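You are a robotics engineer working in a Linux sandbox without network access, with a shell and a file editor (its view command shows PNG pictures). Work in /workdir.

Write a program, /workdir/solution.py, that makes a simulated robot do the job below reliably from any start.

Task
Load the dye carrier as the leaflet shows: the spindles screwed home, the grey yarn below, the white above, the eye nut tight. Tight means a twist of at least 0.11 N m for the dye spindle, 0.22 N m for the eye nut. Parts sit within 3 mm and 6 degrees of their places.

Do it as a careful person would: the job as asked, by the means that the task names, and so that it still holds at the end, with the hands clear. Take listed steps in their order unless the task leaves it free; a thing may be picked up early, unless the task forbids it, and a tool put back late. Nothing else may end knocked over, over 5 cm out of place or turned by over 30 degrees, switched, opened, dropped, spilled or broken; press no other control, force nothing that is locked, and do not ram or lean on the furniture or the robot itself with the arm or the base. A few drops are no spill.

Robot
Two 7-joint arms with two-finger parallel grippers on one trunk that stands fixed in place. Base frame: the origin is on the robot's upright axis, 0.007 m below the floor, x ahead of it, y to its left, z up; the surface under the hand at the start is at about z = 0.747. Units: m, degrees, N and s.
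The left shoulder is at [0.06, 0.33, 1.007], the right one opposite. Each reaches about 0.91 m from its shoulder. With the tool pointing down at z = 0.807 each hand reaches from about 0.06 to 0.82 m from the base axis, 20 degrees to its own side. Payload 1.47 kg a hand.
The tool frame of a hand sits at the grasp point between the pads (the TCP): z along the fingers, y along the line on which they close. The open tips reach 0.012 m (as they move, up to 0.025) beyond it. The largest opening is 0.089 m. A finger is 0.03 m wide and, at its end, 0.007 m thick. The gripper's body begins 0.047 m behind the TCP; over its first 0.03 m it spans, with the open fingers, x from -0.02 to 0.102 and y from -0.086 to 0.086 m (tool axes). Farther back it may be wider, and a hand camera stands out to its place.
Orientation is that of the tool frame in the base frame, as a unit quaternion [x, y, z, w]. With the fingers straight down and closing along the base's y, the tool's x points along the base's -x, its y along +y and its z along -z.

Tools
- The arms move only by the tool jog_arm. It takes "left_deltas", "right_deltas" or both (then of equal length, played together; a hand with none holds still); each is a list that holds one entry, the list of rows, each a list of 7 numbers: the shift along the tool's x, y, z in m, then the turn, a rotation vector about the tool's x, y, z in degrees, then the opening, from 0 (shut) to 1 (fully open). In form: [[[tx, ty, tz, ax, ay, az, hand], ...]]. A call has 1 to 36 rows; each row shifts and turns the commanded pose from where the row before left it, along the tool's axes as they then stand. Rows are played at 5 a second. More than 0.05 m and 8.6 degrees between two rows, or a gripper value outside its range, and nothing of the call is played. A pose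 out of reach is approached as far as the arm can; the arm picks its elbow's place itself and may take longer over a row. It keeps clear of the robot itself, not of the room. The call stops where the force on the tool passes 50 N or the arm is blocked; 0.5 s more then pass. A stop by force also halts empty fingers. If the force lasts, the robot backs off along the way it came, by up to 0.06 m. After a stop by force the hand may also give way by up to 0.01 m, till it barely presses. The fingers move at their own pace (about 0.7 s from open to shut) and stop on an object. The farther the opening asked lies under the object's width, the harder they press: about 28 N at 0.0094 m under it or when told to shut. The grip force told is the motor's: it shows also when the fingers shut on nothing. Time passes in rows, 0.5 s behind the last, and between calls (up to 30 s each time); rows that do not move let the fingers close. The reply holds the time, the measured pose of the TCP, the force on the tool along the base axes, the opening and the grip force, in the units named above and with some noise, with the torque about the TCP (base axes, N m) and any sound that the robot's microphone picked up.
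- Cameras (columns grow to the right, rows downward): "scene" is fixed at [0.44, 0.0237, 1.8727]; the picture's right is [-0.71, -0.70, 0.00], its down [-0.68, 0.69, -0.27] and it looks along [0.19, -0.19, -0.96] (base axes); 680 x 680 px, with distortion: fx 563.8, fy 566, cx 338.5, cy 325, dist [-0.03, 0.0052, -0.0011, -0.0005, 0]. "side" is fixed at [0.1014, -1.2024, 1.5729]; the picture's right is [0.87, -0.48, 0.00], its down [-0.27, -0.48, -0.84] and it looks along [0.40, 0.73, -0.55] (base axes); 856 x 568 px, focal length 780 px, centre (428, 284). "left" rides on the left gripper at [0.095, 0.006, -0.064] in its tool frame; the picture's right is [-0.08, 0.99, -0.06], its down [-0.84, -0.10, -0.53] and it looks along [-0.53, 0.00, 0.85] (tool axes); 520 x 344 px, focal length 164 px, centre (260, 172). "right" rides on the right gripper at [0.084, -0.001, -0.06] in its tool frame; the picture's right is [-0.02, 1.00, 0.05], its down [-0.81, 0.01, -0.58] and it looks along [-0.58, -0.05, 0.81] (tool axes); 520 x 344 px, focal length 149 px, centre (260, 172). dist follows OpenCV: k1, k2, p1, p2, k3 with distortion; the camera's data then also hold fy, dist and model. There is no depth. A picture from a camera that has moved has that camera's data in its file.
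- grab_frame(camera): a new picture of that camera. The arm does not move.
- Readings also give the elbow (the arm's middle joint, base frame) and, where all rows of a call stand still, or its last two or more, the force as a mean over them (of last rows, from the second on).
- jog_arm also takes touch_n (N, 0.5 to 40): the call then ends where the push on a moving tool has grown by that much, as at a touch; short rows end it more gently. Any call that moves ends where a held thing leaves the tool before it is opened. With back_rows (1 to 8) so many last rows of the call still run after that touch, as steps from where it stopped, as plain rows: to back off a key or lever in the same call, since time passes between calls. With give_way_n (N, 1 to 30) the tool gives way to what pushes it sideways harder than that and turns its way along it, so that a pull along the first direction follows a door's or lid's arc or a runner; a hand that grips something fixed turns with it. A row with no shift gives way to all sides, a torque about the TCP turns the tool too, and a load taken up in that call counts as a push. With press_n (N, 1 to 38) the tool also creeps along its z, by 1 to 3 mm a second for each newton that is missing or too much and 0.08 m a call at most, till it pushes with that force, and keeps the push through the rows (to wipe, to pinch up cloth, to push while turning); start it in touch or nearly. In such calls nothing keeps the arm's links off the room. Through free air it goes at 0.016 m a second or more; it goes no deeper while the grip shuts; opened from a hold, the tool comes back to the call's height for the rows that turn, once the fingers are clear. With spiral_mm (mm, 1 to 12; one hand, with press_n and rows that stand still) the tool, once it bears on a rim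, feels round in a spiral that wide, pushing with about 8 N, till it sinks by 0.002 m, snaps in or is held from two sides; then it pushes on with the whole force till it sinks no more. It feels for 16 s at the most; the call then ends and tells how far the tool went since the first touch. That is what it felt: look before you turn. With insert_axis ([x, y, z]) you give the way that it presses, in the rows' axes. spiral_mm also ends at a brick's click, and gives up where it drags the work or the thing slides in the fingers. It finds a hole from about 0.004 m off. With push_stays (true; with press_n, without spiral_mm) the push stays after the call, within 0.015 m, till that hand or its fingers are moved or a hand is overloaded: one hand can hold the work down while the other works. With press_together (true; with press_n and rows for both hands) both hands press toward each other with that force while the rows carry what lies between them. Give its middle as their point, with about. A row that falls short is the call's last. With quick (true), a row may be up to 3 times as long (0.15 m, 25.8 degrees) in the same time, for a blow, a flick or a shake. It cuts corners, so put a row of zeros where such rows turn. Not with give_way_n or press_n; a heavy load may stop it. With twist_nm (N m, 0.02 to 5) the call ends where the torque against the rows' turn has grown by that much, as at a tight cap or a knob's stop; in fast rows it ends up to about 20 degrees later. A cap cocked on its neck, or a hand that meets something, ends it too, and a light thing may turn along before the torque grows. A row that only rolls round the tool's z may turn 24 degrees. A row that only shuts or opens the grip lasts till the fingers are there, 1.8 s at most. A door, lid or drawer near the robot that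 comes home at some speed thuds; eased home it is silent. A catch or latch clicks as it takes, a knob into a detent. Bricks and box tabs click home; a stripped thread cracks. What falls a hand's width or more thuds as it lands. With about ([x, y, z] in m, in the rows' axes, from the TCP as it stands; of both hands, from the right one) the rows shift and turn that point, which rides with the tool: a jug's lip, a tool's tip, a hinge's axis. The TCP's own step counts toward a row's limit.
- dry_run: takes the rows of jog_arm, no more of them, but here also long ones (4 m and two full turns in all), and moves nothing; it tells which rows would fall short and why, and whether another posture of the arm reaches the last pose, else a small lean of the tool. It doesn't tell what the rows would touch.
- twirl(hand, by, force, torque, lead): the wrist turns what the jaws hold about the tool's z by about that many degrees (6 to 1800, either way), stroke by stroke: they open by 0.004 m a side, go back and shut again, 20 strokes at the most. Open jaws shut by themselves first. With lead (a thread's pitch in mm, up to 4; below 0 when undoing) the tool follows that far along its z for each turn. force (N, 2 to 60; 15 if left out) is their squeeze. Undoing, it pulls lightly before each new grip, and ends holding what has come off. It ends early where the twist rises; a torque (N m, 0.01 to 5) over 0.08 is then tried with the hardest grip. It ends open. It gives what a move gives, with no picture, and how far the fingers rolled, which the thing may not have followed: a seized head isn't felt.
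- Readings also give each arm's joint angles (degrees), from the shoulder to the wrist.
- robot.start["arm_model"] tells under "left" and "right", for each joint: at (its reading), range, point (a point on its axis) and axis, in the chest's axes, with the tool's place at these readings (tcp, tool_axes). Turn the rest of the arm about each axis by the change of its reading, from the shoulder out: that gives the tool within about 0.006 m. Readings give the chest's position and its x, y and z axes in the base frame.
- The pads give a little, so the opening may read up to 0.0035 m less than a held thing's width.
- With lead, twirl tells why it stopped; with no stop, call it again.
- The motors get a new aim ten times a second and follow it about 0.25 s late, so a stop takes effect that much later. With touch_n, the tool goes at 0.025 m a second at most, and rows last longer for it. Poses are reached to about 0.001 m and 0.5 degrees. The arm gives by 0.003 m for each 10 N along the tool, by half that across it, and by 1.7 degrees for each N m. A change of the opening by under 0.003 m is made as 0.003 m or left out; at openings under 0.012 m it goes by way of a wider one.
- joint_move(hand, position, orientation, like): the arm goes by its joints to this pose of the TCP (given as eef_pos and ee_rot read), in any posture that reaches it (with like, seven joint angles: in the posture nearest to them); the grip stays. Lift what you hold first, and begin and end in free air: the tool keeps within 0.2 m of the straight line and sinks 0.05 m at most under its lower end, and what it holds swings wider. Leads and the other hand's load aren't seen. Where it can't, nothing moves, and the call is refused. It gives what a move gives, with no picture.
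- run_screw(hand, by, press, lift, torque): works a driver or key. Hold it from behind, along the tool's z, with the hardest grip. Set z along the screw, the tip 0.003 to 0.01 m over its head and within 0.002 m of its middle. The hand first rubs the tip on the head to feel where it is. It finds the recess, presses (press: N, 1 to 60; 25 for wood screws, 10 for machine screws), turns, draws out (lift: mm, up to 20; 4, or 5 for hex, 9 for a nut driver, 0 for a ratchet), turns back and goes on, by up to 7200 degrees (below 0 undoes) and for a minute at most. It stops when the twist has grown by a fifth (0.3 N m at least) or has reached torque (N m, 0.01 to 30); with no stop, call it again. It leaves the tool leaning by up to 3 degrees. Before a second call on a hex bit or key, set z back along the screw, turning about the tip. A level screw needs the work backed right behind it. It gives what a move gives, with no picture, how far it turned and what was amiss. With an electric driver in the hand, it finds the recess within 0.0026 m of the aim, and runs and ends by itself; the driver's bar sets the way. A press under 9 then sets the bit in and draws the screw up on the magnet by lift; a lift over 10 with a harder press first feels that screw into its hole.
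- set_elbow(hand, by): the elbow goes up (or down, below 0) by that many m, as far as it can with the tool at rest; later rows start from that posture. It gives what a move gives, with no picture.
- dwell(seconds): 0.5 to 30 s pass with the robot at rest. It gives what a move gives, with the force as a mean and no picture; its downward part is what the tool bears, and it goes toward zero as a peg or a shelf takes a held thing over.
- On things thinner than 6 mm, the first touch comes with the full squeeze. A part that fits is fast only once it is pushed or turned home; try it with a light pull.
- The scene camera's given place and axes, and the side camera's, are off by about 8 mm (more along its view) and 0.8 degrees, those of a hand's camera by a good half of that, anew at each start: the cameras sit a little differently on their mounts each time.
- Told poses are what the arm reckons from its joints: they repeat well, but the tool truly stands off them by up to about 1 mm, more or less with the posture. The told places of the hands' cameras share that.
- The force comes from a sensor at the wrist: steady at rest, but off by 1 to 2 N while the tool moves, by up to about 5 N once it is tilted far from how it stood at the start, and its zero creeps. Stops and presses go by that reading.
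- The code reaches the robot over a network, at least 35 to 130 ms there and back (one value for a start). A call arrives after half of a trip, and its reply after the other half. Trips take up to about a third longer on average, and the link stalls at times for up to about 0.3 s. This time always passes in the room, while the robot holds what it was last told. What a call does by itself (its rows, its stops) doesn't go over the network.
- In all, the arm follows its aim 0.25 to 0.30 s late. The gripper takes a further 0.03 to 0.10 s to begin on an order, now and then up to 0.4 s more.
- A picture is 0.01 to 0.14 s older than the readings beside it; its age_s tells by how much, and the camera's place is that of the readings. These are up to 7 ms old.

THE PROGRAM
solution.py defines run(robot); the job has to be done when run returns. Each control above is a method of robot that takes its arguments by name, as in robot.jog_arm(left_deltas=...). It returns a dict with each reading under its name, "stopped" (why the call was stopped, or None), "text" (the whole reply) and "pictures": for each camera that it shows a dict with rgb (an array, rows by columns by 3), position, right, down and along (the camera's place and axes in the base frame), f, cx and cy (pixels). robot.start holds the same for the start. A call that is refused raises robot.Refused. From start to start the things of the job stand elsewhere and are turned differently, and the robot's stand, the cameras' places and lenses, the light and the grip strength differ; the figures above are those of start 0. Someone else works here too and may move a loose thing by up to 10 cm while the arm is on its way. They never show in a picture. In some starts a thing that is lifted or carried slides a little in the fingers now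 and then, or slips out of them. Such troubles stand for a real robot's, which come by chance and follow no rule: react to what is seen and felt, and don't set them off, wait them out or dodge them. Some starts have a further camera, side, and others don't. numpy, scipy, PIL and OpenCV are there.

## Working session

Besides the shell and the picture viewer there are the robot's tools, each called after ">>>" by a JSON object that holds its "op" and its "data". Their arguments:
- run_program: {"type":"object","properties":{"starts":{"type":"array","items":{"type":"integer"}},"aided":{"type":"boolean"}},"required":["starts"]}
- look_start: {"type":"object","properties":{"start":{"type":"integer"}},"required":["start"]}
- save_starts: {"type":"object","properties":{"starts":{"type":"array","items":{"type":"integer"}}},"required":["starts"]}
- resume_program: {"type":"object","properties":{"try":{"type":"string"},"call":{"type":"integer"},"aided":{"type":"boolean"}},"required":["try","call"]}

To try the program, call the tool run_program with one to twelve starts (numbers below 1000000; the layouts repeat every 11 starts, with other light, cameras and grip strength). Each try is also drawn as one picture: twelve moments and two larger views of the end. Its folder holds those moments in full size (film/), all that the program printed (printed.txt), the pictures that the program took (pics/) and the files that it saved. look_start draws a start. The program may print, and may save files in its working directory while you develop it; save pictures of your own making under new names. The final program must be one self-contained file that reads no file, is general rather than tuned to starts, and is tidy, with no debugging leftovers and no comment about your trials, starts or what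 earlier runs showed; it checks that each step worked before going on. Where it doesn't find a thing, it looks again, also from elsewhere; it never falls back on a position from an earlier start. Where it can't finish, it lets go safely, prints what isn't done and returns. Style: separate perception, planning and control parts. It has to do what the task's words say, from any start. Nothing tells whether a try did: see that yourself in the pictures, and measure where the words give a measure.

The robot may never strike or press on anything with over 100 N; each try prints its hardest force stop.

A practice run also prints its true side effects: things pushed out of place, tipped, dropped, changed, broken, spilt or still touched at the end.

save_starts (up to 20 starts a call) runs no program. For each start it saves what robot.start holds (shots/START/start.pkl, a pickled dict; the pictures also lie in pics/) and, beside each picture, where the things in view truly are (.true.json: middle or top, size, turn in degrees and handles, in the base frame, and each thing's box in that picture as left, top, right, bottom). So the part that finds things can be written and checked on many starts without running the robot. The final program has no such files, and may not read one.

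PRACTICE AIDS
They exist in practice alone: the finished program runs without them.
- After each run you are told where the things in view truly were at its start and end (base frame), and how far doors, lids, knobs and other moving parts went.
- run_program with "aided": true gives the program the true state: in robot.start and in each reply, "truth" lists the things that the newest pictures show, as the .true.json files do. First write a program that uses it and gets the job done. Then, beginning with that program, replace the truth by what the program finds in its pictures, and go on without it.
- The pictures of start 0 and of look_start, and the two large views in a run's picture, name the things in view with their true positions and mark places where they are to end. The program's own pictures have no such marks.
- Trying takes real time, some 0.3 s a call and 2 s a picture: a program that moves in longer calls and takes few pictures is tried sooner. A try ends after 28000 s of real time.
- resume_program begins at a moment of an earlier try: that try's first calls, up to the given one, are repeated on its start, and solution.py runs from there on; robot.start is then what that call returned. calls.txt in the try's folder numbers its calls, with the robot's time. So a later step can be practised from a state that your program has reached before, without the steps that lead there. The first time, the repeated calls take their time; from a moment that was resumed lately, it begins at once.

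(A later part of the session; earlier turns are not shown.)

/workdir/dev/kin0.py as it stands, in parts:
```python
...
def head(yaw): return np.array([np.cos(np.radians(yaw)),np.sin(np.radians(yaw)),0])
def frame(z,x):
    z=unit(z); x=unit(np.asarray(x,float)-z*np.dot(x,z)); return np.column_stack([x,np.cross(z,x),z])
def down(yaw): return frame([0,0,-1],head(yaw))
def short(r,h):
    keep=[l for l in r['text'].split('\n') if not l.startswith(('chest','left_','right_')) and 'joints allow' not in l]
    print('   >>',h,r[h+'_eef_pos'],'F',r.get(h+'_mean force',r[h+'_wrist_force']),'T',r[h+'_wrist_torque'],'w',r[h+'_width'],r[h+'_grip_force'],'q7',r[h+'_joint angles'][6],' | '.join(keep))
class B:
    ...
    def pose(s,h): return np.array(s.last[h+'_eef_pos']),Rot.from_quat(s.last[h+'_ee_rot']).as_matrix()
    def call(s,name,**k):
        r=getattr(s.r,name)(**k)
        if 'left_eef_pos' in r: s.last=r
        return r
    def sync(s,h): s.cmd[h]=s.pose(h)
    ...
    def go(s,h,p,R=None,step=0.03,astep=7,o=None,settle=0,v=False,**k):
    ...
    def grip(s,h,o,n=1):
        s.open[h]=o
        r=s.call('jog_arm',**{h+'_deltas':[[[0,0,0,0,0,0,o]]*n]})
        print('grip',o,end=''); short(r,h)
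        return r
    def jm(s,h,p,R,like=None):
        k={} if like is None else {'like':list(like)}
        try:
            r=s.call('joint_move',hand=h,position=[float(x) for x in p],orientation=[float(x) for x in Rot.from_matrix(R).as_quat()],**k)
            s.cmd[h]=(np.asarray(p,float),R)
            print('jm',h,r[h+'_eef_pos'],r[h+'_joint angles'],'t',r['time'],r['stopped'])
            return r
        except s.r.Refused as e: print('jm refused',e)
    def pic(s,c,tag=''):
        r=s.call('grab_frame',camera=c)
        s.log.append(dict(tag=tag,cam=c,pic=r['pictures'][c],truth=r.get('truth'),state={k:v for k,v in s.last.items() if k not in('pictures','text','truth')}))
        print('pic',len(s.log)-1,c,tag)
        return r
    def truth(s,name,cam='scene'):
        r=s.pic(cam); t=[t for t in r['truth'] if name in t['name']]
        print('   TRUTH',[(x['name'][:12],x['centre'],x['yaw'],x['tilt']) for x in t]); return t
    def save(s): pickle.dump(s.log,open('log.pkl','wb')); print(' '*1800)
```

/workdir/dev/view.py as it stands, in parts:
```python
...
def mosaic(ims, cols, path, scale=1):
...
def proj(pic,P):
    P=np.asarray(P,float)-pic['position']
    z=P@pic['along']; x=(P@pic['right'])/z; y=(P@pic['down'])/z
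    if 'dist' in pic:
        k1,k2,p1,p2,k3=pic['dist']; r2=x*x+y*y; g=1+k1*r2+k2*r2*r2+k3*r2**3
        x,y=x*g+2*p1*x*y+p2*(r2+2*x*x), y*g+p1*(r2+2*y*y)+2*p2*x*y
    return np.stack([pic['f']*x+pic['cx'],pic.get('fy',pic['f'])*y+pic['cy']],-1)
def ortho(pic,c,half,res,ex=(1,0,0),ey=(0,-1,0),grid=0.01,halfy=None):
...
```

>>> {"op": "resume_program", "data": {"try": "005_start4", "call": 24, "aided": true}}

```text
start 4: the program ran to its end; ended at 155 s after 22 calls; force stops 0; side effects: the hand isn't clear of dc spindle0; picture: runs/006_start4/film.png
truly, at the start (base frame, m): carrier base middle [0.511, -0.063, 0.834], turned -97.0 degrees; grey trial package middle [0.724, 0.553, 0.77], turned -179.0 degrees; white trial package middle [0.35, -0.134, 0.77], turned -162.0 degrees; package spacer middle [0.521, -0.246, 0.753], turned 72.0 degrees; sealing cone middle [0.736, 0.429, 0.755], turned 51.0 degrees; grey trial package middle [0.356, -0.335, 0.77], turned 34.0 degrees; white trial package middle [0.557, 0.352, 0.77], turned -71.0 degrees; package spacer middle [0.542, 0.517, 0.753], turned 59.0 degrees; sealing cone middle [0.608, -0.218, 0.755], turned 108.0 degrees; grey trial package middle [0.728, 0.308, 0.77], turned 70.0 degrees; white trial package middle [0.723, -0.043, 0.77], turned 58.0 degrees; package spacer middle [0.721, -0.182, 0.753], turned -165.0 degrees; sealing cone middle [0.817, 0.068, 0.755], turned 18.0 degrees; star plate middle [0.714, -0.341, 0.765], turned -91.0 degrees; thick washer middle [0.887, 0.245, 0.752], turned 103.0 degrees; dye spindle middle [0.565, 0.118, 0.76], turned -77.0 degrees
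truly, at the end (base frame, m): carrier base middle [0.511, -0.063, 0.834], turned -97.0 degrees; grey trial package middle [0.724, 0.553, 0.77], turned -179.0 degrees; white trial package middle [0.35, -0.134, 0.77], turned -162.0 degrees; package spacer middle [0.521, -0.246, 0.753], turned 72.0 degrees; sealing cone middle [0.736, 0.429, 0.755], turned 51.0 degrees; grey trial package middle [0.356, -0.335, 0.77], turned 34.0 degrees; white trial package middle [0.557, 0.352, 0.77], turned -71.0 degrees; package spacer middle [0.542, 0.517, 0.753], turned 59.0 degrees; sealing cone middle [0.608, -0.218, 0.755], turned 108.0 degrees; grey trial package middle [0.728, 0.308, 0.77], turned 70.0 degrees; white trial package middle [0.723, -0.043, 0.77], turned 58.0 degrees; package spacer middle [0.721, -0.182, 0.753], turned -165.0 degrees; sealing cone middle [0.817, 0.068, 0.755], turned 18.0 degrees; star plate middle [0.714, -0.341, 0.765], turned -91.0 degrees; thick washer middle [0.887, 0.245, 0.752], turned 103.0 degrees; dye spindle middle [0.488, -0.009, 0.836], turned -14.0 degrees
4879, -0.0093, 0.8989] F [-0.46, -0.24, -0.01] T [-0.02, -0.05, 0.0] w 0.0259 0.1 q7 162.1 time: 59.9
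pic 7 side 
   TRUTH [('dye spindle', [0.488, -0.009, 0.842], -24.0, 0)]
   >> right [0.4882, -0.0088, 0.8977] F [-0.41, 0.26, 0.0] T [-0.03, -0.07, 0.0] w 0.024 0.1 q7 -12.2 time: 95.0 | fingers rolled: 360.0 | strokes: 4
pic 8 side 
   TRUTH [('dye spindle', [0.488, -0.009, 0.841], -24.0, 0)]
   >> right [0.4876, -0.0094, 0.8926] F [-0.61, -0.19, 0.44] T [0.02, -0.07, 0.0] w 0.024 0.0 q7 154.4 time: 154.9 | fingers rolled: 1070.0 | strokes: 7
pic 9 side 
   TRUTH [('dye spindle', [0.488, -0.009, 0.836], -14.0, 0)]
pic 10 side 
   TRUTH [('carrier base', [0.511, -0.063, 0.834], -97.0, 0)]
```

```bash
cd /workdir && cat $(ls -d runs/*_start* | tail -1)/printed.txt | grep -v '^pic\|^ *$' | cut -c1-400
```

```text
go right [ 0.4877 -0.0081  0.9117] err [-0.2  0.6 -0.3] ang [ 0.06  0.1  -0.16] F [-0.5, -0.3, 0.5] w 0.0149 t 41.5 []
   TRUTH [('dye spindle', [0.488, -0.009, 0.855], -144.0, 0)]
go right [ 0.4879 -0.0085  0.8997] err [-0.   0.2 22.7] ang [ 0.16  0.03 -0.16] F [-0.7, -0.1, 0.4] w 0.0149 t 45.0 ["stopped in row 13 (right hand): the force on the tool changed by as much as was asked; the commanded pose now lies on the row's line, as far along as "]
   TRUTH [('dye spindle', [0.488, -0.009, 0.843], -144.0, 0)]
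   >> right [0.4879, -0.0084, 0.8997] F [-2.37, -1.43, 4.85] T [-0.08, 0.02, 0.02] w 0.0149 27.6 q7 -71.4 time: 46.7
   TRUTH [('dye spindle', [0.488, -0.009, 0.843], -144.0, 0)]
   >> right [0.4888, -0.0088, 0.8993] F [-1.3, -2.3, 3.8] T [-0.03, 0.01, 0.02] w 0.0149 28.2 q7 45.2 time: 49.9
   TRUTH [('dye spindle', [0.488, -0.009, 0.843], 96.0, 0)]
   >> right [0.4877, -0.0095, 0.8987] F [-3.5, -4.1, 5.2] T [-0.1, 0.17, 0.03] w 0.0149 28.0 q7 162.1 time: 53.1
   TRUTH [('dye spindle', [0.488, -0.009, 0.842], -24.0, 0)]
go right [ 0.4877 -0.0094  0.8987] err [ 0.   0.1 -5. ] ang [-0.05  0.1  -0.1 ] F [-0.3, -2.7, 0.1] w 0.0149 t 56.0 []
   TRUTH [('dye spindle', [0.488, -0.009, 0.842], -24.0, 0)]
go right [ 0.4878 -0.0094  0.8987] err [0.1 0.1 0. ] ang [-0.2   0.15 -0.1 ] F [-3.8, -4.0, 0.8] w 0.0149 t 58.0 []
grip 0.3   >> right [0.4879, -0.0093, 0.8989] F [-0.46, -0.24, -0.01] T [-0.02, -0.05, 0.0] w 0.0259 0.1 q7 162.1 time: 59.9
   TRUTH [('dye spindle', [0.488, -0.009, 0.842], -24.0, 0)]
   >> right [0.4882, -0.0088, 0.8977] F [-0.41, 0.26, 0.0] T [-0.03, -0.07, 0.0] w 0.024 0.1 q7 -12.2 time: 95.0 | fingers rolled: 360.0 | strokes: 4
   TRUTH [('dye spindle', [0.488, -0.009, 0.841], -24.0, 0)]
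   >> right [0.4876, -0.0094, 0.8926] F [-0.61, -0.19, 0.44] T [0.02, -0.07, 0.0] w 0.024 0.0 q7 154.4 time: 154.9 | fingers rolled: 1070.0 | strokes: 7
   TRUTH [('dye spindle', [0.488, -0.009, 0.836], -14.0, 0)]
   TRUTH [('carrier base', [0.511, -0.063, 0.834], -97.0, 0)]
```

```bash
cd /workdir && tail -2 runs/006_start4/calls.txt | tr '\n' ';'; cat > dev/e5.py <<'EOF'
def run(robot):
    b=B(robot)
    try:
        for k in range(3):
            r=b.call('jog_arm',right_deltas=[[[0,0,0,0,0,-24,0.28]]*12+[[0,0,0,0,0,0,0.28]]+[[0,0,0,0,0,0,0]]]); short(r,'right')
            r=b.call('jog_arm',right_deltas=[[[0,0,0.0001,0,0,24,0]]*12],twist_nm=0.2); short(r,'right')
            r=b.call('dwell',seconds=0.5); short(r,'right')
            b.grip('right',0.28);b.truth('spindle','side');b.truth('base','side')
            if abs(r['right_wrist_torque'][2])>0.1 or r['right_joint angles'][6]<100: break
        b.sync('right')
        p=b.cmd['right'][0]
        r=b.call('twirl',hand='right',by=60,force=20,torque=0.2,lead=1.5); short(r,'right');b.truth('spindle','side');b.truth('base','side')
        b.sync('right')
        b.go('right',p+[0,0,0.1])
        c=np.array([0.511,-0.063,0])
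        b.go('right',c+[0,0,0.99],down(113),o=0.35)
        b.go('right',c+[0,0,0.89],step=0.01)
        b.grip('right',0)
        b.go('right',c+[0,0,0.91],step=0.002,v=True)
        r=b.call('dwell',seconds=1); short(r,'right');b.truth('base','side')
        c=c+[0.07,0,0]
        b.go('right',c+[0,0,0.91],down(70),step=0.005,astep=3,v=True);b.truth('base','side')
        b.go('right',c+[0,0,0.89],step=0.002,v=True)
        b.grip('right',0.35);b.go('right',c+[0,0,1.0],down(70));b.truth('base','side')
        t=b.truth('spindle','side')[0]
        s=np.array(t['centre'])*[1,1,0]
        w=np.array([0.356,-0.335,0])
        b.go('right',w+[0,0,1.0],down(0),o=0.8); b.go('right',w+[0,0,0.79]); b.grip('right',0);b.pic('right')
        b.go('right',w+[0,0,1.0]);r=b.call('dwell',seconds=1); short(r,'right')
        b.go('right',s+[0,0,1.0],down(70)); b.go('right',s+[0,0,0.96],v=True);b.pic('right')
        r=b.go('right',s+[0,0,0.88],step=0.003,touch_n=3,v=True);b.pic('right'); print(r['text'][-300:]); b.truth('grey','side')
        b.grip('right',0.7);b.pic('right'); b.truth('grey','side')
        b.go('right',s+[0,0,1.0],v=True)
    finally:
        b.save()
EOF
cat dev/kin0.py dev/e5.py > solution.py
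```

```text
45 155.0 s grab_frame;46 155.2 s grab_frame;
```

>>> {"op": "resume_program", "data": {"try": "006_start4", "call": 46, "aided": true}}

```text
start 4: the program ran to its end; ended at 239 s after 51 calls; force stops 2, the hardest at 53 N; side effects: none; picture: runs/007_start4/film.png
truly, at the start (base frame, m): carrier base middle [0.511, -0.063, 0.834], turned -97.0 degrees; grey trial package middle [0.724, 0.553, 0.77], turned -179.0 degrees; white trial package middle [0.35, -0.134, 0.77], turned -162.0 degrees; package spacer middle [0.521, -0.246, 0.753], turned 72.0 degrees; sealing cone middle [0.736, 0.429, 0.755], turned 51.0 degrees; grey trial package middle [0.356, -0.335, 0.77], turned 34.0 degrees; white trial package middle [0.557, 0.352, 0.77], turned -71.0 degrees; package spacer middle [0.542, 0.517, 0.753], turned 59.0 degrees; sealing cone middle [0.608, -0.218, 0.755], turned 108.0 degrees; grey trial package middle [0.728, 0.308, 0.77], turned 70.0 degrees; white trial package middle [0.723, -0.043, 0.77], turned 58.0 degrees; package spacer middle [0.721, -0.182, 0.753], turned -165.0 degrees; sealing cone middle [0.817, 0.068, 0.755], turned 18.0 degrees; star plate middle [0.714, -0.341, 0.765], turned -91.0 degrees; thick washer middle [0.887, 0.245, 0.752], turned 103.0 degrees; dye spindle middle [0.565, 0.118, 0.76], turned -77.0 degrees
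truly, at the end (base frame, m): carrier base middle [0.292, -0.359, 0.866], turned -17.0 degrees; grey trial package middle [0.724, 0.553, 0.77], turned -179.0 degrees; white trial package middle [0.35, -0.134, 0.77], turned -162.0 degrees; package spacer middle [0.521, -0.246, 0.753], turned 72.0 degrees; sealing cone middle [0.736, 0.429, 0.755], turned 51.0 degrees; grey trial package middle [0.356, -0.335, 0.77], turned 34.0 degrees; white trial package middle [0.557, 0.352, 0.77], turned -71.0 degrees; package spacer middle [0.542, 0.517, 0.753], turned 59.0 degrees; sealing cone middle [0.608, -0.218, 0.755], turned 108.0 degrees; grey trial package middle [0.728, 0.308, 0.77], turned 70.0 degrees; white trial package middle [0.723, -0.043, 0.77], turned 58.0 degrees; package spacer middle [0.721, -0.182, 0.753], turned -165.0 degrees; sealing cone middle [0.817, 0.068, 0.755], turned 18.0 degrees; star plate middle [0.714, -0.341, 0.765], turned -91.0 degrees; thick washer middle [0.887, 0.245, 0.752], turned 103.0 degrees; dye spindle middle [0.243, -0.373, 0.838], turned -68.0 degrees
tool got
pic 15 side 
   TRUTH [('grey trial p', [0.724, 0.553, 0.77], -179.0, 0), ('grey trial p', [0.356, -0.335, 0.77], 34.0, 0), ('grey trial p', [0.728, 0.308, 0.77], 70.0, 0)]
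grip 0.7   >> right [0.3211, -0.3529, 0.9807] F [-0.28, 0.08, -1.74] T [0.0, -0.03, -0.02] w 0.0624 0.0 q7 54.5 time: 238.1 | stops so far: 2, the hardest at 53 N
pic 16 right 
pic 17 side 
   TRUTH [('grey trial p', [0.724, 0.553, 0.77], -179.0, 0), ('grey trial p', [0.356, -0.335, 0.77], 34.0, 0), ('grey trial p', [0.728, 0.308, 0.77], 70.0, 0)]
go right [ 0.3206 -0.3525  0.9984] err [-167.4 -342.5   -1.6] ang [ -2.86   1.98 171.3 ] F [-1.0, 0.1, -0.3] w 0.0624 t 239.2 ['stops so far: 2, the hardest at 53 N']
```

```bash
cd /workdir && cat $(ls -d runs/*_start* | tail -1)/printed.txt | grep -v '^pic\|^ *$' | cut -c1-400
```

```text
   >> right [0.4886, -0.0089, 0.8936] F [0.18, 1.21, 0.38] T [0.06, -0.04, 0.02] w 0.0151 27.8 q7 -123.8 time: 159.2
   >> right [0.4875, -0.0102, 0.8917] F [0.2, 0.9, 0.8] T [-0.04, 0.0, 0.05] w 0.0149 27.2 q7 153.9 time: 163.4
   >> right [0.4876, -0.0102, 0.8917] F [-0.28, 1.29, 0.23] T [-0.04, 0.02, -0.02] w 0.0149 28.1 q7 153.8 time: 164.6
grip 0.28   >> right [0.4876, -0.0102, 0.8917] F [-0.27, 0.5, -0.02] T [-0.01, -0.02, 0.0] w 0.0252 0.2 q7 153.8 time: 165.6
   TRUTH [('dye spindle', [0.488, -0.009, 0.835], -151.0, 0)]
   TRUTH [('carrier base', [0.511, -0.063, 0.834], -97.0, 0)]
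   >> right [0.4876, -0.009, 0.8917] F [-0.04, 1.16, 0.25] T [0.12, -0.08, 0.01] w 0.0151 28.2 q7 -124.0 time: 169.9
   >> right [0.4875, -0.0101, 0.8904] F [-0.1, 0.4, 1.0] T [-0.1, 0.02, 0.06] w 0.0149 27.9 q7 153.8 time: 175.3
   >> right [0.4876, -0.0101, 0.8904] F [-0.46, 0.29, 0.73] T [-0.07, 0.02, 0.0] w 0.0149 27.8 q7 153.8 time: 176.4
grip 0.28   >> right [0.4881, -0.0094, 0.8904] F [-0.25, 0.31, 0.18] T [-0.06, -0.01, 0.0] w 0.0252 0.1 q7 153.8 time: 177.4
   TRUTH [('dye spindle', [0.488, -0.009, 0.835], -151.0, 0)]
   TRUTH [('carrier base', [0.511, -0.063, 0.834], -97.0, 0)]
   >> right [0.4877, -0.0089, 0.8902] F [0.19, 1.34, 0.02] T [0.12, -0.03, 0.06] w 0.0151 28.0 q7 -123.8 time: 181.7
   >> right [0.4876, -0.0096, 0.8893] F [-1.8, 0.4, 0.8] T [-0.04, 0.03, 0.06] w 0.0149 27.6 q7 153.8 time: 186.7
   >> right [0.4876, -0.0096, 0.8893] F [-2.23, 0.51, 0.39] T [-0.05, 0.03, -0.01] w 0.0149 27.9 q7 153.7 time: 187.8
grip 0.28   >> right [0.4877, -0.0096, 0.8894] F [-0.79, 0.22, 0.32] T [-0.03, -0.03, -0.01] w 0.0252 0.0 q7 153.9 time: 188.9
   TRUTH [('dye spindle', [0.488, -0.009, 0.835], -151.0, 0)]
   TRUTH [('carrier base', [0.511, -0.063, 0.834], -97.0, 0)]
   >> right [0.4861, -0.0128, 0.8898] F [-0.26, 0.01, 0.02] T [0.01, 0.0, 0.0] w 0.024 0.0 q7 152.7 time: 203.5 | fingers rolled: 60.0 | strokes: 1
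   TRUTH [('dye spindle', [0.488, -0.009, 0.835], -151.0, 0)]
   TRUTH [('carrier base', [0.511, -0.063, 0.834], -97.0, 0)]
go right [ 0.4994 -0.0376  0.9891] err [-11.6  25.4  -0.9] ang [-0.4   0.27 60.35] F [0.0, 0.0, -0.4] w 0.0312 t 208.1 ['right hand out of reach, approached as far as the arm can: row 11 (row 11: joint 7 at its end (1 is at the shoulder); short by 0.003 m and 5.0 degrees']
go right [ 0.4997 -0.0491  0.9314] err [-11.3  13.9  41.4] ang [-2.36  0.13 58.62] F [-0.7, 3.3, -0.2] w 0.0367 t 210.5 ['stops so far: 1, the hardest at 53 N', 'stopped in row 10 (right hand): the force on the tool passed its limit at 53 N (the readings are from after the stop); the commanded pose is now the m']
grip 0   >> right [0.4991, -0.0491, 0.9347] F [-0.55, 0.38, 0.87] T [-0.06, -0.03, 0.0] w 0.0 21.7 q7 175.2 time: 211.8 | stops so far: 1, the hardest at 53 N
go right [ 0.5025 -0.0517  0.9329] err [-8.5 11.3 22.9] ang [ 0.84 -0.97  0.6 ] F [-24.0, 15.6, 32.7] w 0.0 t 215.2 ['stops so far: 1, the hardest at 53 N']
   >> right [0.5025, -0.052, 0.933] F [-23.87, 15.25, 32.52] T [-0.16, 0.13, -0.17] w 0.0 21.2 q7 174.1 time: 216.8 | stops so far: 1, the hardest at 53 N
   TRUTH [('carrier base', [0.512, -0.064, 0.835], -97.0, 1)]
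go right [ 0.5032 -0.052   0.9331] err [-77.8  11.   23.1] ang [ -2.53  -0.49 100.81] F [-24.0, 16.1, 33.5] w 0.0 t 217.9 ['right hand out of reach, approached as far as the arm can: row 2 (row 2: joint 7 at its end (1 is at the shoulder); short by 0.002 m and 3.0 degrees)', 'stops so far: 1, the hardest at 53 N']
   TRUTH [('carrier base', [0.512, -0.064, 0.835], -97.0, 1)]
go right [ 0.5022 -0.0512  0.9337] err [-78.8  11.8  43.7] ang [ -2.79  -0.35 100.81] F [-3.0, 1.6, 2.0] w 0.0 t 219.4 ['stops so far: 2, the hardest at 53 N', 'stopped in row 4 (right hand): the force on the tool passed its limit at 53 N (the readings are from after the stop); the commanded pose is now the me']
grip 0.35   >> right [0.502, -0.0484, 0.9328] F [0.78, 5.45, -0.94] T [0.08, -0.01, 0.04] w 0.0312 0.1 q7 175.8 time: 221.1 | stops so far: 2, the hardest at 53 N
go right [ 0.502  -0.0484  0.9328] err [-79.   14.6 -67.2] ang [ -2.64  -0.57 101.04] F [-0.1, 4.9, -1.3] w 0.0312 t 221.9 ['right hand out of reach, approached as far as the arm can: row 1 (row 1: joint 7 at its end (1 is at the shoulder); short by 0.007 m and 7.0 degrees)', 'stops so far: 2, the hardest at 53 N']
   TRUTH [('carrier base', [0.511, -0.064, 0.834], -97.0, 0)]
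   TRUTH [('dye spindle', [0.488, -0.01, 0.835], -151.0, 0)]
go right [ 0.5016 -0.0466  0.9308] err [145.6 288.4 -69.2] ang [ -2.75   0.86 171.14] F [0.8, 9.5, -4.4] w 0.0708 t 223.5 ['right hand out of reach, approached as far as the arm can: row 1 (row 1: joint 7 at its end (1 is at the shoulder); short by 0.029 m and 6.0 degrees)', 'stops so far: 2, the hardest at 53 N']
go right [ 0.5028 -0.0515  0.9132] err [146.8 283.5 123.2] ang [ -3.26   1.37 171.13] F [-0.7, 0.2, -0.2] w 0.0715 t 225.1 ['right hand out of reach, approached as far as the arm can: row 1 (row 1: joint 7 at its end (1 is at the shoulder); short by 0.01 m and 0.0 degrees)', 'stops so far: 2, the hardest at 53 N']
grip 0   >> right [0.5027, -0.0592, 0.9163] F [-3.67, -9.06, 2.6] T [-0.25, -0.02, -0.12] w 0.0168 27.8 q7 175.3 time: 226.5 | stops so far: 2, the hardest at 53 N
go right [ 0.4994 -0.0504  1.0017] err [143.4 284.6   1.7] ang [ -2.4    1.89 171.26] F [-0.3, 0.0, -23.2] w 0.0089 t 228.2 ['right hand out of reach, approached as far as the arm can: row 4 (row 4: joint 7 at its end (1 is at the shoulder); short by 0.03 m and 0.0 degrees)', 'stops so far: 2, the hardest at 53 N']
   >> right [0.4996, -0.0499, 1.002] F [-0.25, 0.05, -23.31] T [0.04, 0.13, 0.0] w 0.0089 28.2 q7 175.4 time: 229.8 | stops so far: 2, the hardest at 53 N
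go right [ 0.3212 -0.3525  1.0053] err [-166.8 -342.5    5.3] ang [ -2.72   2.08 171.31] F [-0.4, -1.0, -23.2] w 0.0089 t 233.6 ['stops so far: 2, the hardest at 53 N']
go right [ 0.324  -0.3515  0.9819] err [-164.  -341.5   21.9] ang [ -4.16   2.34 171.69] F [-2.7, 0.5, 13.1] w 0.0089 t 234.6 ['stops so far: 2, the hardest at 53 N']
go right [ 0.3233 -0.3519  0.982 ] err [-164.7 -341.9  102. ] ang [ -3.59   2.12 171.86] F [-0.6, 0.0, -20.3] w 0.0089 t 235.8 ['stops so far: 2, the hardest at 53 N', "stopped in row 2 (right hand): the force on the tool changed by as much as was asked; the commanded pose now lies on the row's line, as far along as t"]
0.0001, -0.0003, 1.007]
chest axes: [[1.0, 0.0, -0.0002], [0.0, 1.0, 0.0003], [0.0002, -0.0003, 1.0]]
stops so far: 2, the hardest at 53 N
stopped in row 2 (right hand): the force on the tool changed by as much as was asked; the commanded pose now lies on the row's line, as far along as the tool got
   TRUTH [('grey trial p', [0.724, 0.553, 0.77], -179.0, 0), ('grey trial p', [0.356, -0.335, 0.77], 34.0, 0), ('grey trial p', [0.728, 0.308, 0.77], 70.0, 0)]
grip 0.7   >> right [0.3211, -0.3529, 0.9807] F [-0.28, 0.08, -1.74] T [0.0, -0.03, -0.02] w 0.0624 0.0 q7 54.5 time: 238.1 | stops so far: 2, the hardest at 53 N
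   TRUTH [('grey trial p', [0.724, 0.553, 0.77], -179.0, 0), ('grey trial p', [0.356, -0.335, 0.77], 34.0, 0), ('grey trial p', [0.728, 0.308, 0.77], 70.0, 0)]
go right [ 0.3206 -0.3525  0.9984] err [-167.4 -342.5   -1.6] ang [ -2.86   1.98 171.3 ] F [-1.0, 0.1, -0.3] w 0.0624 t 239.2 ['stops so far: 2, the hardest at 53 N']
```

```bash
cd /workdir && sed -n 50,60p runs/007_start4/calls.txt | tr '\n' ';'
cat > dev/e6.py <<'EOF'
def run(robot):
    b=B(robot)
    try:
        r=b.call('jog_arm',right_deltas=[[[0,0,0,0,0,-24,0.28]]*12+[[0,0,0,0,0,0,0.28]]]); short(r,'right')
        for tw in (0.08,0.11,0.14,0.16,0.18,0.2,0.25):
            b.grip('right',0.28);b.grip('right',0,3)
            r=b.call('jog_arm',right_deltas=[[[0,0,0,0,0,1.5,0]]*20],twist_nm=tw); print(tw,end=''); short(r,'right')
        b.truth('spindle','side')
        b.grip('right',0.28)
        r=b.call('twirl',hand='right',by=60,force=60,torque=0.12); short(r,'right');b.truth('spindle','side')
        b.sync('right')
        p,R=b.cmd['right']
        b.go('right',p+[0,0,0.1])
        b.jm('right',[0.4,-0.3,1.0],down(0),like=[0,0,0,110,0,70,0])
        s=np.array([0.488,-0.009,0])
        R=frame(head(-67)*0.707+[0,0,-0.707],[0,0,1])
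        c=s+[0,0,0.7485+0.0245+0.007]
        p=c+[0,0,0.022]-head(-67)*0.005
        b.grip('left',0.55)
        b.jm('left',p-R[:,2]*0.15,R,like=[0,20,20,110,0,50,0])
        b.go('left',p,step=0.01,touch_n=5,v=True); b.pic('left');b.pic('side')
        for tw in (0.2,0.3,0.4):
            b.grip('left',0,3); b.pic('left')
            p,R=b.pose('left')
            r=b.call('jog_arm',left_deltas=[[[0,0,0,*map(float,R.T@[0,0,-1.0]),0]]*12],about=[float(x) for x in R.T@(c-p)],twist_nm=tw); print(tw,end=''); short(r,'left')
            b.grip('left',0.55);b.truth('spindle','side');b.truth('base','side')
    finally:
        b.save()
EOF
cat dev/kin0.py dev/e6.py > solution.py
```

```text
50 165.6 s jog_arm;51 165.7 s grab_frame;52 165.8 s grab_frame;53 169.9 s jog_arm;54 175.3 s jog_arm;55 176.4 s dwell;56 177.4 s jog_arm;57 177.6 s grab_frame;58 177.7 s grab_frame;59 181.7 s jog_arm;60 186.7 s jog_arm;
```

>>> {"op": "resume_program", "data": {"try": "007_start4", "call": 52, "aided": true}}

```text
start 4: the program ran to its end; ended at 262 s after 51 calls; force stops 0; side effects: the hand isn't clear of dc spindle0; picture: runs/008_start4/film.png
truly, at the start (base frame, m): carrier base middle [0.511, -0.063, 0.834], turned -97.0 degrees; grey trial package middle [0.724, 0.553, 0.77], turned -179.0 degrees; white trial package middle [0.35, -0.134, 0.77], turned -162.0 degrees; package spacer middle [0.521, -0.246, 0.753], turned 72.0 degrees; sealing cone middle [0.736, 0.429, 0.755], turned 51.0 degrees; grey trial package middle [0.356, -0.335, 0.77], turned 34.0 degrees; white trial package middle [0.557, 0.352, 0.77], turned -71.0 degrees; package spacer middle [0.542, 0.517, 0.753], turned 59.0 degrees; sealing cone middle [0.608, -0.218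, 0.755], turned 108.0 degrees; grey trial package middle [0.728, 0.308, 0.77], turned 70.0 degrees; white trial package middle [0.723, -0.043, 0.77], turned 58.0 degrees; package spacer middle [0.721, -0.182, 0.753], turned -165.0 degrees; sealing cone middle [0.817, 0.068, 0.755], turned 18.0 degrees; star plate middle [0.714, -0.341, 0.765], turned -91.0 degrees; thick washer middle [0.887, 0.245, 0.752], turned 103.0 degrees; dye spindle middle [0.565, 0.118, 0.76], turned -77.0 degrees
truly, at the end (base frame, m): carrier base middle [0.511, -0.063, 0.834], turned -97.0 degrees; grey trial package middle [0.724, 0.553, 0.77], turned -179.0 degrees; white trial package middle [0.35, -0.134, 0.77], turned -162.0 degrees; package spacer middle [0.521, -0.246, 0.753], turned 72.0 degrees; sealing cone middle [0.736, 0.429, 0.755], turned 51.0 degrees; grey trial package middle [0.356, -0.335, 0.77], turned 34.0 degrees; white trial package middle [0.557, 0.352, 0.77], turned -71.0 degrees; package spacer middle [0.542, 0.517, 0.753], turned 59.0 degrees; sealing cone middle [0.608, -0.218, 0.755], turned 108.0 degrees; grey trial package middle [0.728, 0.308, 0.77], turned 70.0 degrees; white trial package middle [0.723, -0.043, 0.77], turned 58.0 degrees; package spacer middle [0.721, -0.182, 0.753], turned -165.0 degrees; sealing cone middle [0.817, 0.068, 0.755], turned 18.0 degrees; star plate middle [0.714, -0.341, 0.765], turned -91.0 degrees; thick washer middle [0.887, 0.245, 0.752], turned 103.0 degrees; dye spindle middle [0.488, -0.009, 0.835], turned -151.0 degrees
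 0.0 q7 -93.4 time: 254.6
pic 8 side 
   TRUTH [('dye spindle', [0.488, -0.009, 0.835], -151.0, 0)]
pic 9 side 
   TRUTH [('carrier base', [0.511, -0.063, 0.834], -97.0, 0)]
grip 0   >> left [0.4875, -0.0051, 0.8018] F [-0.2, 0.44, -0.03] T [-0.06, -0.02, 0.02] w 0.03 27.9 q7 -93.4 time: 256.5
pic 10 left 
0.4   >> left [0.4883, -0.0054, 0.8016] F [-0.7, 0.0, 1.1] T [-0.04, 0.03, 0.17] w 0.0307 28.1 q7 -96.8 time: 260.5
grip 0.55   >> left [0.4882, -0.0054, 0.8016] F [-0.16, 0.23, 0.06] T [-0.04, -0.01, 0.01] w 0.0492 0.1 q7 -96.8 time: 261.6
pic 11 side 
   TRUTH [('dye spindle', [0.488, -0.009, 0.835], -151.0, 0)]
pic 12 side 
   TRUTH [('carrier base', [0.511, -0.063, 0.834], -97.0, 0)]
```

```bash
cd /workdir && cat $(ls -d runs/*_start* | tail -1)/printed.txt | grep -v '^pic\|^ *$\|^grip 0.28' | cut -c1-330
```

```text
   >> right [0.4874, -0.0099, 0.8917] F [-0.3, -0.1, 0.3] T [0.01, -0.04, -0.01] w 0.0252 0.1 q7 -123.8 time: 169.1
grip 0   >> right [0.4875, -0.0088, 0.8918] F [0.17, 2.12, -0.08] T [0.08, -0.06, 0.0] w 0.0151 28.1 q7 -123.8 time: 171.4
0.08   >> right [0.4876, -0.0088, 0.8918] F [-1.0, 0.6, 0.1] T [0.13, -0.07, -0.08] w 0.0151 28.3 q7 -123.7 time: 172.3 | stopped in row 2 (right hand): the torque grew by the amount asked; the commanded pose is now the measured one
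grip 0   >> right [0.4876, -0.0088, 0.8918] F [-0.17, -0.06, -0.19] T [0.0, -0.01, 0.0] w 0.0151 28.2 q7 -123.7 time: 174.8
0.11   >> right [0.4877, -0.0088, 0.8918] F [-0.1, 0.5, 0.0] T [-0.07, 0.0, -0.07] w 0.0151 27.4 q7 -123.2 time: 175.8 | stopped in row 2 (right hand): the torque grew by the amount asked; the commanded pose is now the measured one
grip 0   >> right [0.4877, -0.0088, 0.8918] F [-0.06, 0.35, 0.25] T [-0.05, 0.01, -0.01] w 0.0151 28.3 q7 -123.7 time: 178.2
0.14   >> right [0.4878, -0.0089, 0.8918] F [-0.3, -0.1, 0.0] T [0.03, -0.03, -0.05] w 0.0151 27.5 q7 -123.2 time: 179.2 | stopped in row 2 (right hand): the torque grew by the amount asked; the commanded pose is now the measured one
grip 0   >> right [0.4878, -0.0089, 0.8918] F [-0.27, -0.16, 0.09] T [0.03, 0.01, 0.01] w 0.0151 27.4 q7 -123.2 time: 181.9
0.16   >> right [0.4876, -0.0087, 0.8918] F [0.0, -0.3, 0.4] T [-0.02, 0.0, 0.09] w 0.0151 28.2 q7 -94.9 time: 188.1
grip 0   >> right [0.4876, -0.0087, 0.8919] F [-0.11, -0.11, 0.08] T [0.01, 0.02, 0.0] w 0.0151 28.1 q7 -94.4 time: 190.6
0.18   >> right [0.4876, -0.0081, 0.8916] F [-1.5, 2.4, 0.3] T [0.0, -0.01, 0.09] w 0.0149 27.8 q7 -66.1 time: 197.6
grip 0   >> right [0.4879, -0.0092, 0.8919] F [-0.54, 0.1, 0.12] T [-0.03, -0.01, 0.01] w 0.0149 27.7 q7 -66.0 time: 200.1
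0.2   >> right [0.4879, -0.0086, 0.8919] F [1.7, 2.0, 0.3] T [0.0, -0.06, 0.12] w 0.0151 27.9 q7 -37.3 time: 206.7
grip 0   >> right [0.4879, -0.0091, 0.8918] F [0.16, 0.12, -0.02] T [0.02, -0.03, 0.01] w 0.0151 27.6 q7 -37.3 time: 209.1
0.25   >> right [0.4878, -0.0094, 0.8917] F [0.2, -0.3, 0.1] T [0.01, 0.05, 0.09] w 0.0151 28.0 q7 -8.1 time: 215.4
   TRUTH [('dye spindle', [0.488, -0.009, 0.835], -151.0, 0)]
   >> right [0.4882, -0.0089, 0.8917] F [-0.86, 0.16, -0.05] T [-0.04, -0.1, -0.01] w 0.024 0.0 q7 4.2 time: 229.5 | fingers rolled: 2.0 | strokes: 2 | stopped: the twist at the wrist rose to the torque asked for
   TRUTH [('dye spindle', [0.488, -0.009, 0.835], -151.0, 0)]
jm right [0.4005, -0.2994, 0.9999] [4.8, -26.1, 0.3, 136.5, 0.1, 69.7, 4.9] t 233.4 None
grip 0.55   >> left [0.42, 0.3004, 1.0498] F [-0.2, 0.48, -0.12] T [-0.02, 0.0, 0.02] w 0.0487 0.0 q7 38.7 time: 234.4
jm left [0.4442, 0.093, 0.9079] [93.6, -29.3, -66.6, 153.9, 39.5, 5.5, -83.7] t 237.6 None
go left [ 0.4869 -0.0044  0.8024] err [ 0.9 -0.   0.4] ang [0.1  0.11 0.01] F [-0.3, 0.4, 0.0] w 0.0487 t 244.3 []
grip 0   >> left [0.486, -0.0044, 0.8022] F [-0.22, 0.38, 0.09] T [-0.05, 0.0, -0.01] w 0.0307 27.8 q7 -89.1 time: 246.0
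0.2   >> left [0.4871, -0.0047, 0.8018] F [0.0, 0.1, 0.5] T [-0.02, 0.0, 0.03] w 0.03 27.9 q7 -92.8 time: 248.9 | stopped in row 10 (left hand): the torque grew by the amount asked; the commanded pose is now the measured one
grip 0.55   >> left [0.4871, -0.0047, 0.8018] F [-0.11, 0.26, 0.05] T [-0.03, -0.01, 0.01] w 0.0485 0.0 q7 -92.8 time: 250.0
   TRUTH [('dye spindle', [0.488, -0.009, 0.835], -151.0, 0)]
   TRUTH [('carrier base', [0.511, -0.063, 0.834], -97.0, 0)]
grip 0   >> left [0.4871, -0.0047, 0.8018] F [-0.09, 0.31, 0.05] T [-0.04, -0.01, 0.0] w 0.03 28.0 q7 -92.8 time: 251.9
0.3   >> left [0.4875, -0.0052, 0.8018] F [-0.2, 0.0, -0.1] T [-0.07, -0.02, -0.02] w 0.03 28.0 q7 -93.4 time: 253.6 | stopped in row 3 (left hand): the torque grew by the amount asked; the commanded pose is now the measured one
grip 0.55   >> left [0.4875, -0.0051, 0.8018] F [-0.17, 0.36, -0.01] T [-0.07, -0.01, 0.0] w 0.0487 0.0 q7 -93.4 time: 254.6
   TRUTH [('dye spindle', [0.488, -0.009, 0.835], -151.0, 0)]
   TRUTH [('carrier base', [0.511, -0.063, 0.834], -97.0, 0)]
grip 0   >> left [0.4875, -0.0051, 0.8018] F [-0.2, 0.44, -0.03] T [-0.06, -0.02, 0.02] w 0.03 27.9 q7 -93.4 time: 256.5
0.4   >> left [0.4883, -0.0054, 0.8016] F [-0.7, 0.0, 1.1] T [-0.04, 0.03, 0.17] w 0.0307 28.1 q7 -96.8 time: 260.5
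grip 0.55   >> left [0.4882, -0.0054, 0.8016] F [-0.16, 0.23, 0.06] T [-0.04, -0.01, 0.01] w 0.0492 0.1 q7 -96.8 time: 261.6
   TRUTH [('dye spindle', [0.488, -0.009, 0.835], -151.0, 0)]
   TRUTH [('carrier base', [0.511, -0.063, 0.834], -97.0, 0)]
```

```bash
cd /workdir
python3 -c "
import json, numpy as np
A={}
for i in range(11):
    T={}
    for c in ['scene','side','left','right']:
        for t in json.load(open(f'shots/{i}/pics/000_{c}.true.json'))['things']: T[t['name']]=t
    s=(T['carrier base']['size'][0]/0.19)
    for k,t in T.items(): A.setdefault(k,[]).append(list(np.array(t['size'])/s)+[t['foot_top_z'][0]-T['carrier base']['foot_top_z'][0]])
for k,v in A.items(): print(k,np.round(np.mean(v,0),4),np.round(np.std(v,0),4))
"
```

```text
carrier base [0.19   0.19   0.1804 0.    ] [0.     0.     0.0003 0.    ]
grey trial package [0.054  0.054  0.0461 0.0002] [0.0003 0.0003 0.0003 0.0004]
white trial package [0.054  0.054  0.0461 0.0002] [0.0003 0.0003 0.0003 0.0004]
package spacer [0.0481 0.0481 0.009  0.0002] [0.0003 0.0003 0.0004 0.0004]
sealing cone [0.0441 0.0441 0.0129 0.0002] [0.0003 0.0003 0.0003 0.0004]
star plate [0.1396 0.1254 0.0051 0.0141] [0.0004 0.0003 0.0002 0.0003]
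thick washer [0.03   0.03   0.0082 0.0002] [0.0003 0.0003 0.0003 0.0004]
dye spindle [ 0.033   0.033   0.1503 -0.0114] [0.0003 0.0003 0.0003 0.0024]
```

>>> {"op": "save_starts", "data": {"starts": [20,21,22,23,24,25,26,27,28,29,30,31,32,33,34,35,36,37,38,39]}}

```text
shots/20: start.pkl, pics/000_scene.true.json, pics/000_right.true.json, pics/000_left.true.json, pics/000_side.true.json
shots/21: start.pkl, pics/000_scene.true.json, pics/000_right.true.json, pics/000_left.true.json, pics/000_side.true.json
shots/22: start.pkl, pics/000_scene.true.json, pics/000_right.true.json, pics/000_left.true.json, pics/000_side.true.json
shots/23: start.pkl, pics/000_scene.true.json, pics/000_right.true.json, pics/000_left.true.json, pics/000_side.true.json
shots/24: start.pkl, pics/000_scene.true.json, pics/000_right.true.json, pics/000_left.true.json, pics/000_side.true.json
shots/25: start.pkl, pics/000_scene.true.json, pics/000_right.true.json, pics/000_left.true.json, pics/000_side.true.json
shots/26: start.pkl, pics/000_scene.true.json, pics/000_right.true.json, pics/000_left.true.json, pics/000_side.true.json
shots/27: start.pkl, pics/000_scene.true.json, pics/000_right.true.json, pics/000_left.true.json, pics/000_side.true.json
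shots/28: start.pkl, pics/000_scene.true.json, pics/000_right.true.json, pics/000_left.true.json, pics/000_side.true.json
shots/29: start.pkl, pics/000_scene.true.json, pics/000_right.true.json, pics/000_left.true.json, pics/000_side.true.json
shots/30: start.pkl, pics/000_scene.true.json, pics/000_right.true.json, pics/000_left.true.json, pics/000_side.true.json
shots/31: start.pkl, pics/000_scene.true.json, pics/000_right.true.json, pics/000_left.true.json, pics/000_side.true.json
shots/32: start.pkl, pics/000_scene.true.json, pics/000_right.true.json, pics/000_left.true.json, pics/000_side.true.json
shots/33: start.pkl, pics/000_scene.true.json, pics/000_right.true.json, pics/000_left.true.json, pics/000_side.true.json
shots/34: start.pkl, pics/000_scene.true.json, pics/000_right.true.json, pics/000_left.true.json, pics/000_side.true.json
shots/35: start.pkl, pics/000_scene.true.json, pics/000_right.true.json, pics/000_left.true.json, pics/000_side.true.json
shots/36: start.pkl, pics/000_scene.true.json, pics/000_right.true.json, pics/000_left.true.json, pics/000_side.true.json
shots/37: start.pkl, pics/000_scene.true.json, pics/000_right.true.json, pics/000_left.true.json, pics/000_side.true.json
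shots/38: start.pkl, pics/000_scene.true.json, pics/000_right.true.json, pics/000_left.true.json, pics/000_side.true.json
shots/39: start.pkl, pics/000_scene.true.json, pics/000_right.true.json, pics/000_left.true.json, pics/000_side.true.json
```

>>> {"op": "save_starts", "data": {"starts": [40,41,42,43,44,45,46,47,48,49,50,51,52,53,54,55,56,57,58,59]}}

```text
shots/40: start.pkl, pics/000_scene.true.json, pics/000_right.true.json, pics/000_left.true.json, pics/000_side.true.json
shots/41: start.pkl, pics/000_scene.true.json, pics/000_right.true.json, pics/000_left.true.json, pics/000_side.true.json
shots/42: start.pkl, pics/000_scene.true.json, pics/000_right.true.json, pics/000_left.true.json, pics/000_side.true.json
shots/43: start.pkl, pics/000_scene.true.json, pics/000_right.true.json, pics/000_left.true.json, pics/000_side.true.json
shots/44: start.pkl, pics/000_scene.true.json, pics/000_right.true.json, pics/000_left.true.json, pics/000_side.true.json
shots/45: start.pkl, pics/000_scene.true.json, pics/000_right.true.json, pics/000_left.true.json, pics/000_side.true.json
shots/46: start.pkl, pics/000_scene.true.json, pics/000_right.true.json, pics/000_left.true.json, pics/000_side.true.json
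shots/47: start.pkl, pics/000_scene.true.json, pics/000_right.true.json, pics/000_left.true.json, pics/000_side.true.json
shots/48: start.pkl, pics/000_scene.true.json, pics/000_right.true.json, pics/000_left.true.json, pics/000_side.true.json
shots/49: start.pkl, pics/000_scene.true.json, pics/000_right.true.json, pics/000_left.true.json, pics/000_side.true.json
shots/50: start.pkl, pics/000_scene.true.json, pics/000_right.true.json, pics/000_left.true.json, pics/000_side.true.json
shots/51: start.pkl, pics/000_scene.true.json, pics/000_right.true.json, pics/000_left.true.json, pics/000_side.true.json
shots/52: start.pkl, pics/000_scene.true.json, pics/000_right.true.json, pics/000_left.true.json, pics/000_side.true.json
shots/53: start.pkl, pics/000_scene.true.json, pics/000_right.true.json, pics/000_left.true.json, pics/000_side.true.json
shots/54: start.pkl, pics/000_scene.true.json, pics/000_right.true.json, pics/000_left.true.json, pics/000_side.true.json
shots/55: start.pkl, pics/000_scene.true.json, pics/000_right.true.json, pics/000_left.true.json, pics/000_side.true.json
shots/56: start.pkl, pics/000_scene.true.json, pics/000_right.true.json, pics/000_left.true.json, pics/000_side.true.json
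shots/57: start.pkl, pics/000_scene.true.json, pics/000_right.true.json, pics/000_left.true.json, pics/000_side.true.json
shots/58: start.pkl, pics/000_scene.true.json, pics/000_right.true.json, pics/000_left.true.json, pics/000_side.true.json
shots/59: start.pkl, pics/000_scene.true.json, pics/000_right.true.json, pics/000_left.true.json, pics/000_side.true.json
```

>>> {"op": "save_starts", "data": {"starts": [60,61,62,63,64,65,66,67,68,69,70,71,72,73,74,75,76,77,78,79]}}

```text
shots/60: start.pkl, pics/000_scene.true.json, pics/000_right.true.json, pics/000_left.true.json, pics/000_side.true.json
shots/61: start.pkl, pics/000_scene.true.json, pics/000_right.true.json, pics/000_left.true.json, pics/000_side.true.json
shots/62: start.pkl, pics/000_scene.true.json, pics/000_right.true.json, pics/000_left.true.json, pics/000_side.true.json
shots/63: start.pkl, pics/000_scene.true.json, pics/000_right.true.json, pics/000_left.true.json, pics/000_side.true.json
shots/64: start.pkl, pics/000_scene.true.json, pics/000_right.true.json, pics/000_left.true.json, pics/000_side.true.json
shots/65: start.pkl, pics/000_scene.true.json, pics/000_right.true.json, pics/000_left.true.json, pics/000_side.true.json
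shots/66: start.pkl, pics/000_scene.true.json, pics/000_right.true.json, pics/000_left.true.json, pics/000_side.true.json
shots/67: start.pkl, pics/000_scene.true.json, pics/000_right.true.json, pics/000_left.true.json, pics/000_side.true.json
shots/68: start.pkl, pics/000_scene.true.json, pics/000_right.true.json, pics/000_left.true.json, pics/000_side.true.json
shots/69: start.pkl, pics/000_scene.true.json, pics/000_right.true.json, pics/000_left.true.json, pics/000_side.true.json
shots/70: start.pkl, pics/000_scene.true.json, pics/000_right.true.json, pics/000_left.true.json, pics/000_side.true.json
shots/71: start.pkl, pics/000_scene.true.json, pics/000_right.true.json, pics/000_left.true.json, pics/000_side.true.json
shots/72: start.pkl, pics/000_scene.true.json, pics/000_right.true.json, pics/000_left.true.json, pics/000_side.true.json
shots/73: start.pkl, pics/000_scene.true.json, pics/000_right.true.json, pics/000_left.true.json, pics/000_side.true.json
shots/74: start.pkl, pics/000_scene.true.json, pics/000_right.true.json, pics/000_left.true.json, pics/000_side.true.json
shots/75: start.pkl, pics/000_scene.true.json, pics/000_right.true.json, pics/000_left.true.json, pics/000_side.true.json
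shots/76: start.pkl, pics/000_scene.true.json, pics/000_right.true.json, pics/000_left.true.json, pics/000_side.true.json
shots/77: start.pkl, pics/000_scene.true.json, pics/000_right.true.json, pics/000_left.true.json, pics/000_side.true.json
shots/78: start.pkl, pics/000_scene.true.json, pics/000_right.true.json, pics/000_left.true.json, pics/000_side.true.json
shots/79: start.pkl, pics/000_scene.true.json, pics/000_right.true.json, pics/000_left.true.json, pics/000_side.true.json
```

```bash
cd /workdir && mkdir -p src && cat > dev/feat.py <<'EOF'
import sys; sys.path.insert(0,'dev')
from view import *
import json
out=[];st={}
for i in range(80):
    d=pickle.load(open(f'shots/{i}/start.pkl','rb')); p=d['pictures']['scene']
    im=ortho(p,[0.68,0,0.75],0.72,0.002,ex=(0,-1,0),ey=(-1,0,0),grid=0,halfy=0.42).astype(np.float32)
    L=np.log(cv2.GaussianBlur(im,(0,0),0.8)+8)
    m=np.median(L[100:360,100:620].reshape(-1,3),0); D=L-m
    l=D.mean(-1); a=D[...,0]-D[...,1]; b=D[...,2]-(D[...,0]+D[...,1])/2
    if i in (5,6,4,27): out+= [np.clip(128+b*400,0,255).astype(np.uint8),np.clip(128+a*600,0,255).astype(np.uint8)]
    st.setdefault('table',[]).append(np.exp(m)-8)
    R=np.log(cv2.GaussianBlur(p['rgb'].astype(np.float32),(0,0),0.8)+8)-m
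    T=json.load(open(f'shots/{i}/pics/000_scene.true.json'))['things']
    allT=[t for c in d['pictures'] for t in json.load(open(f'shots/{i}/pics/000_{c}.true.json'))['things']]
    uv=proj(p,[t['centre'] for t in allT])
    if uv.min()<20 or uv.max()>660 or 'side' not in d['pictures']: print(i,'edge',uv.min(),uv.max(),list(d['pictures']))
    for t in T:
        x0,y0,x1,y1=t['box']; th=np.linspace(0,6.28,24); k=0.33 if 'base' not in t['name'] else 0.42
        xs=((x0+x1)/2+k*(x1-x0)*np.cos(th)).astype(int).clip(0,679); ys=((y0+y1)/2+k*(y1-y0)*np.sin(th)).astype(int).clip(0,679)
        v=np.median(R[ys,xs],0); st.setdefault(t['name'],[]).append([v.mean(),v[0]-v[1],v[2]-(v[0]+v[1])/2])
for k,v in st.items(): print(k,np.round(np.percentile(v,[4,50,96],axis=0).T,2).tolist())
mosaic(out,2,'v/a.png')
EOF
python3 dev/feat.py
```

```text
Traceback (most recent call last):
  File "/workdir/dev/feat.py", line 19, in <module>
    x0,y0,x1,y1=t['box']; th=np.linspace(0,6.28,24); k=0.33 if 'base' not in t['name'] else 0.42
                ~^^^^^^^
KeyError: 'box'
```

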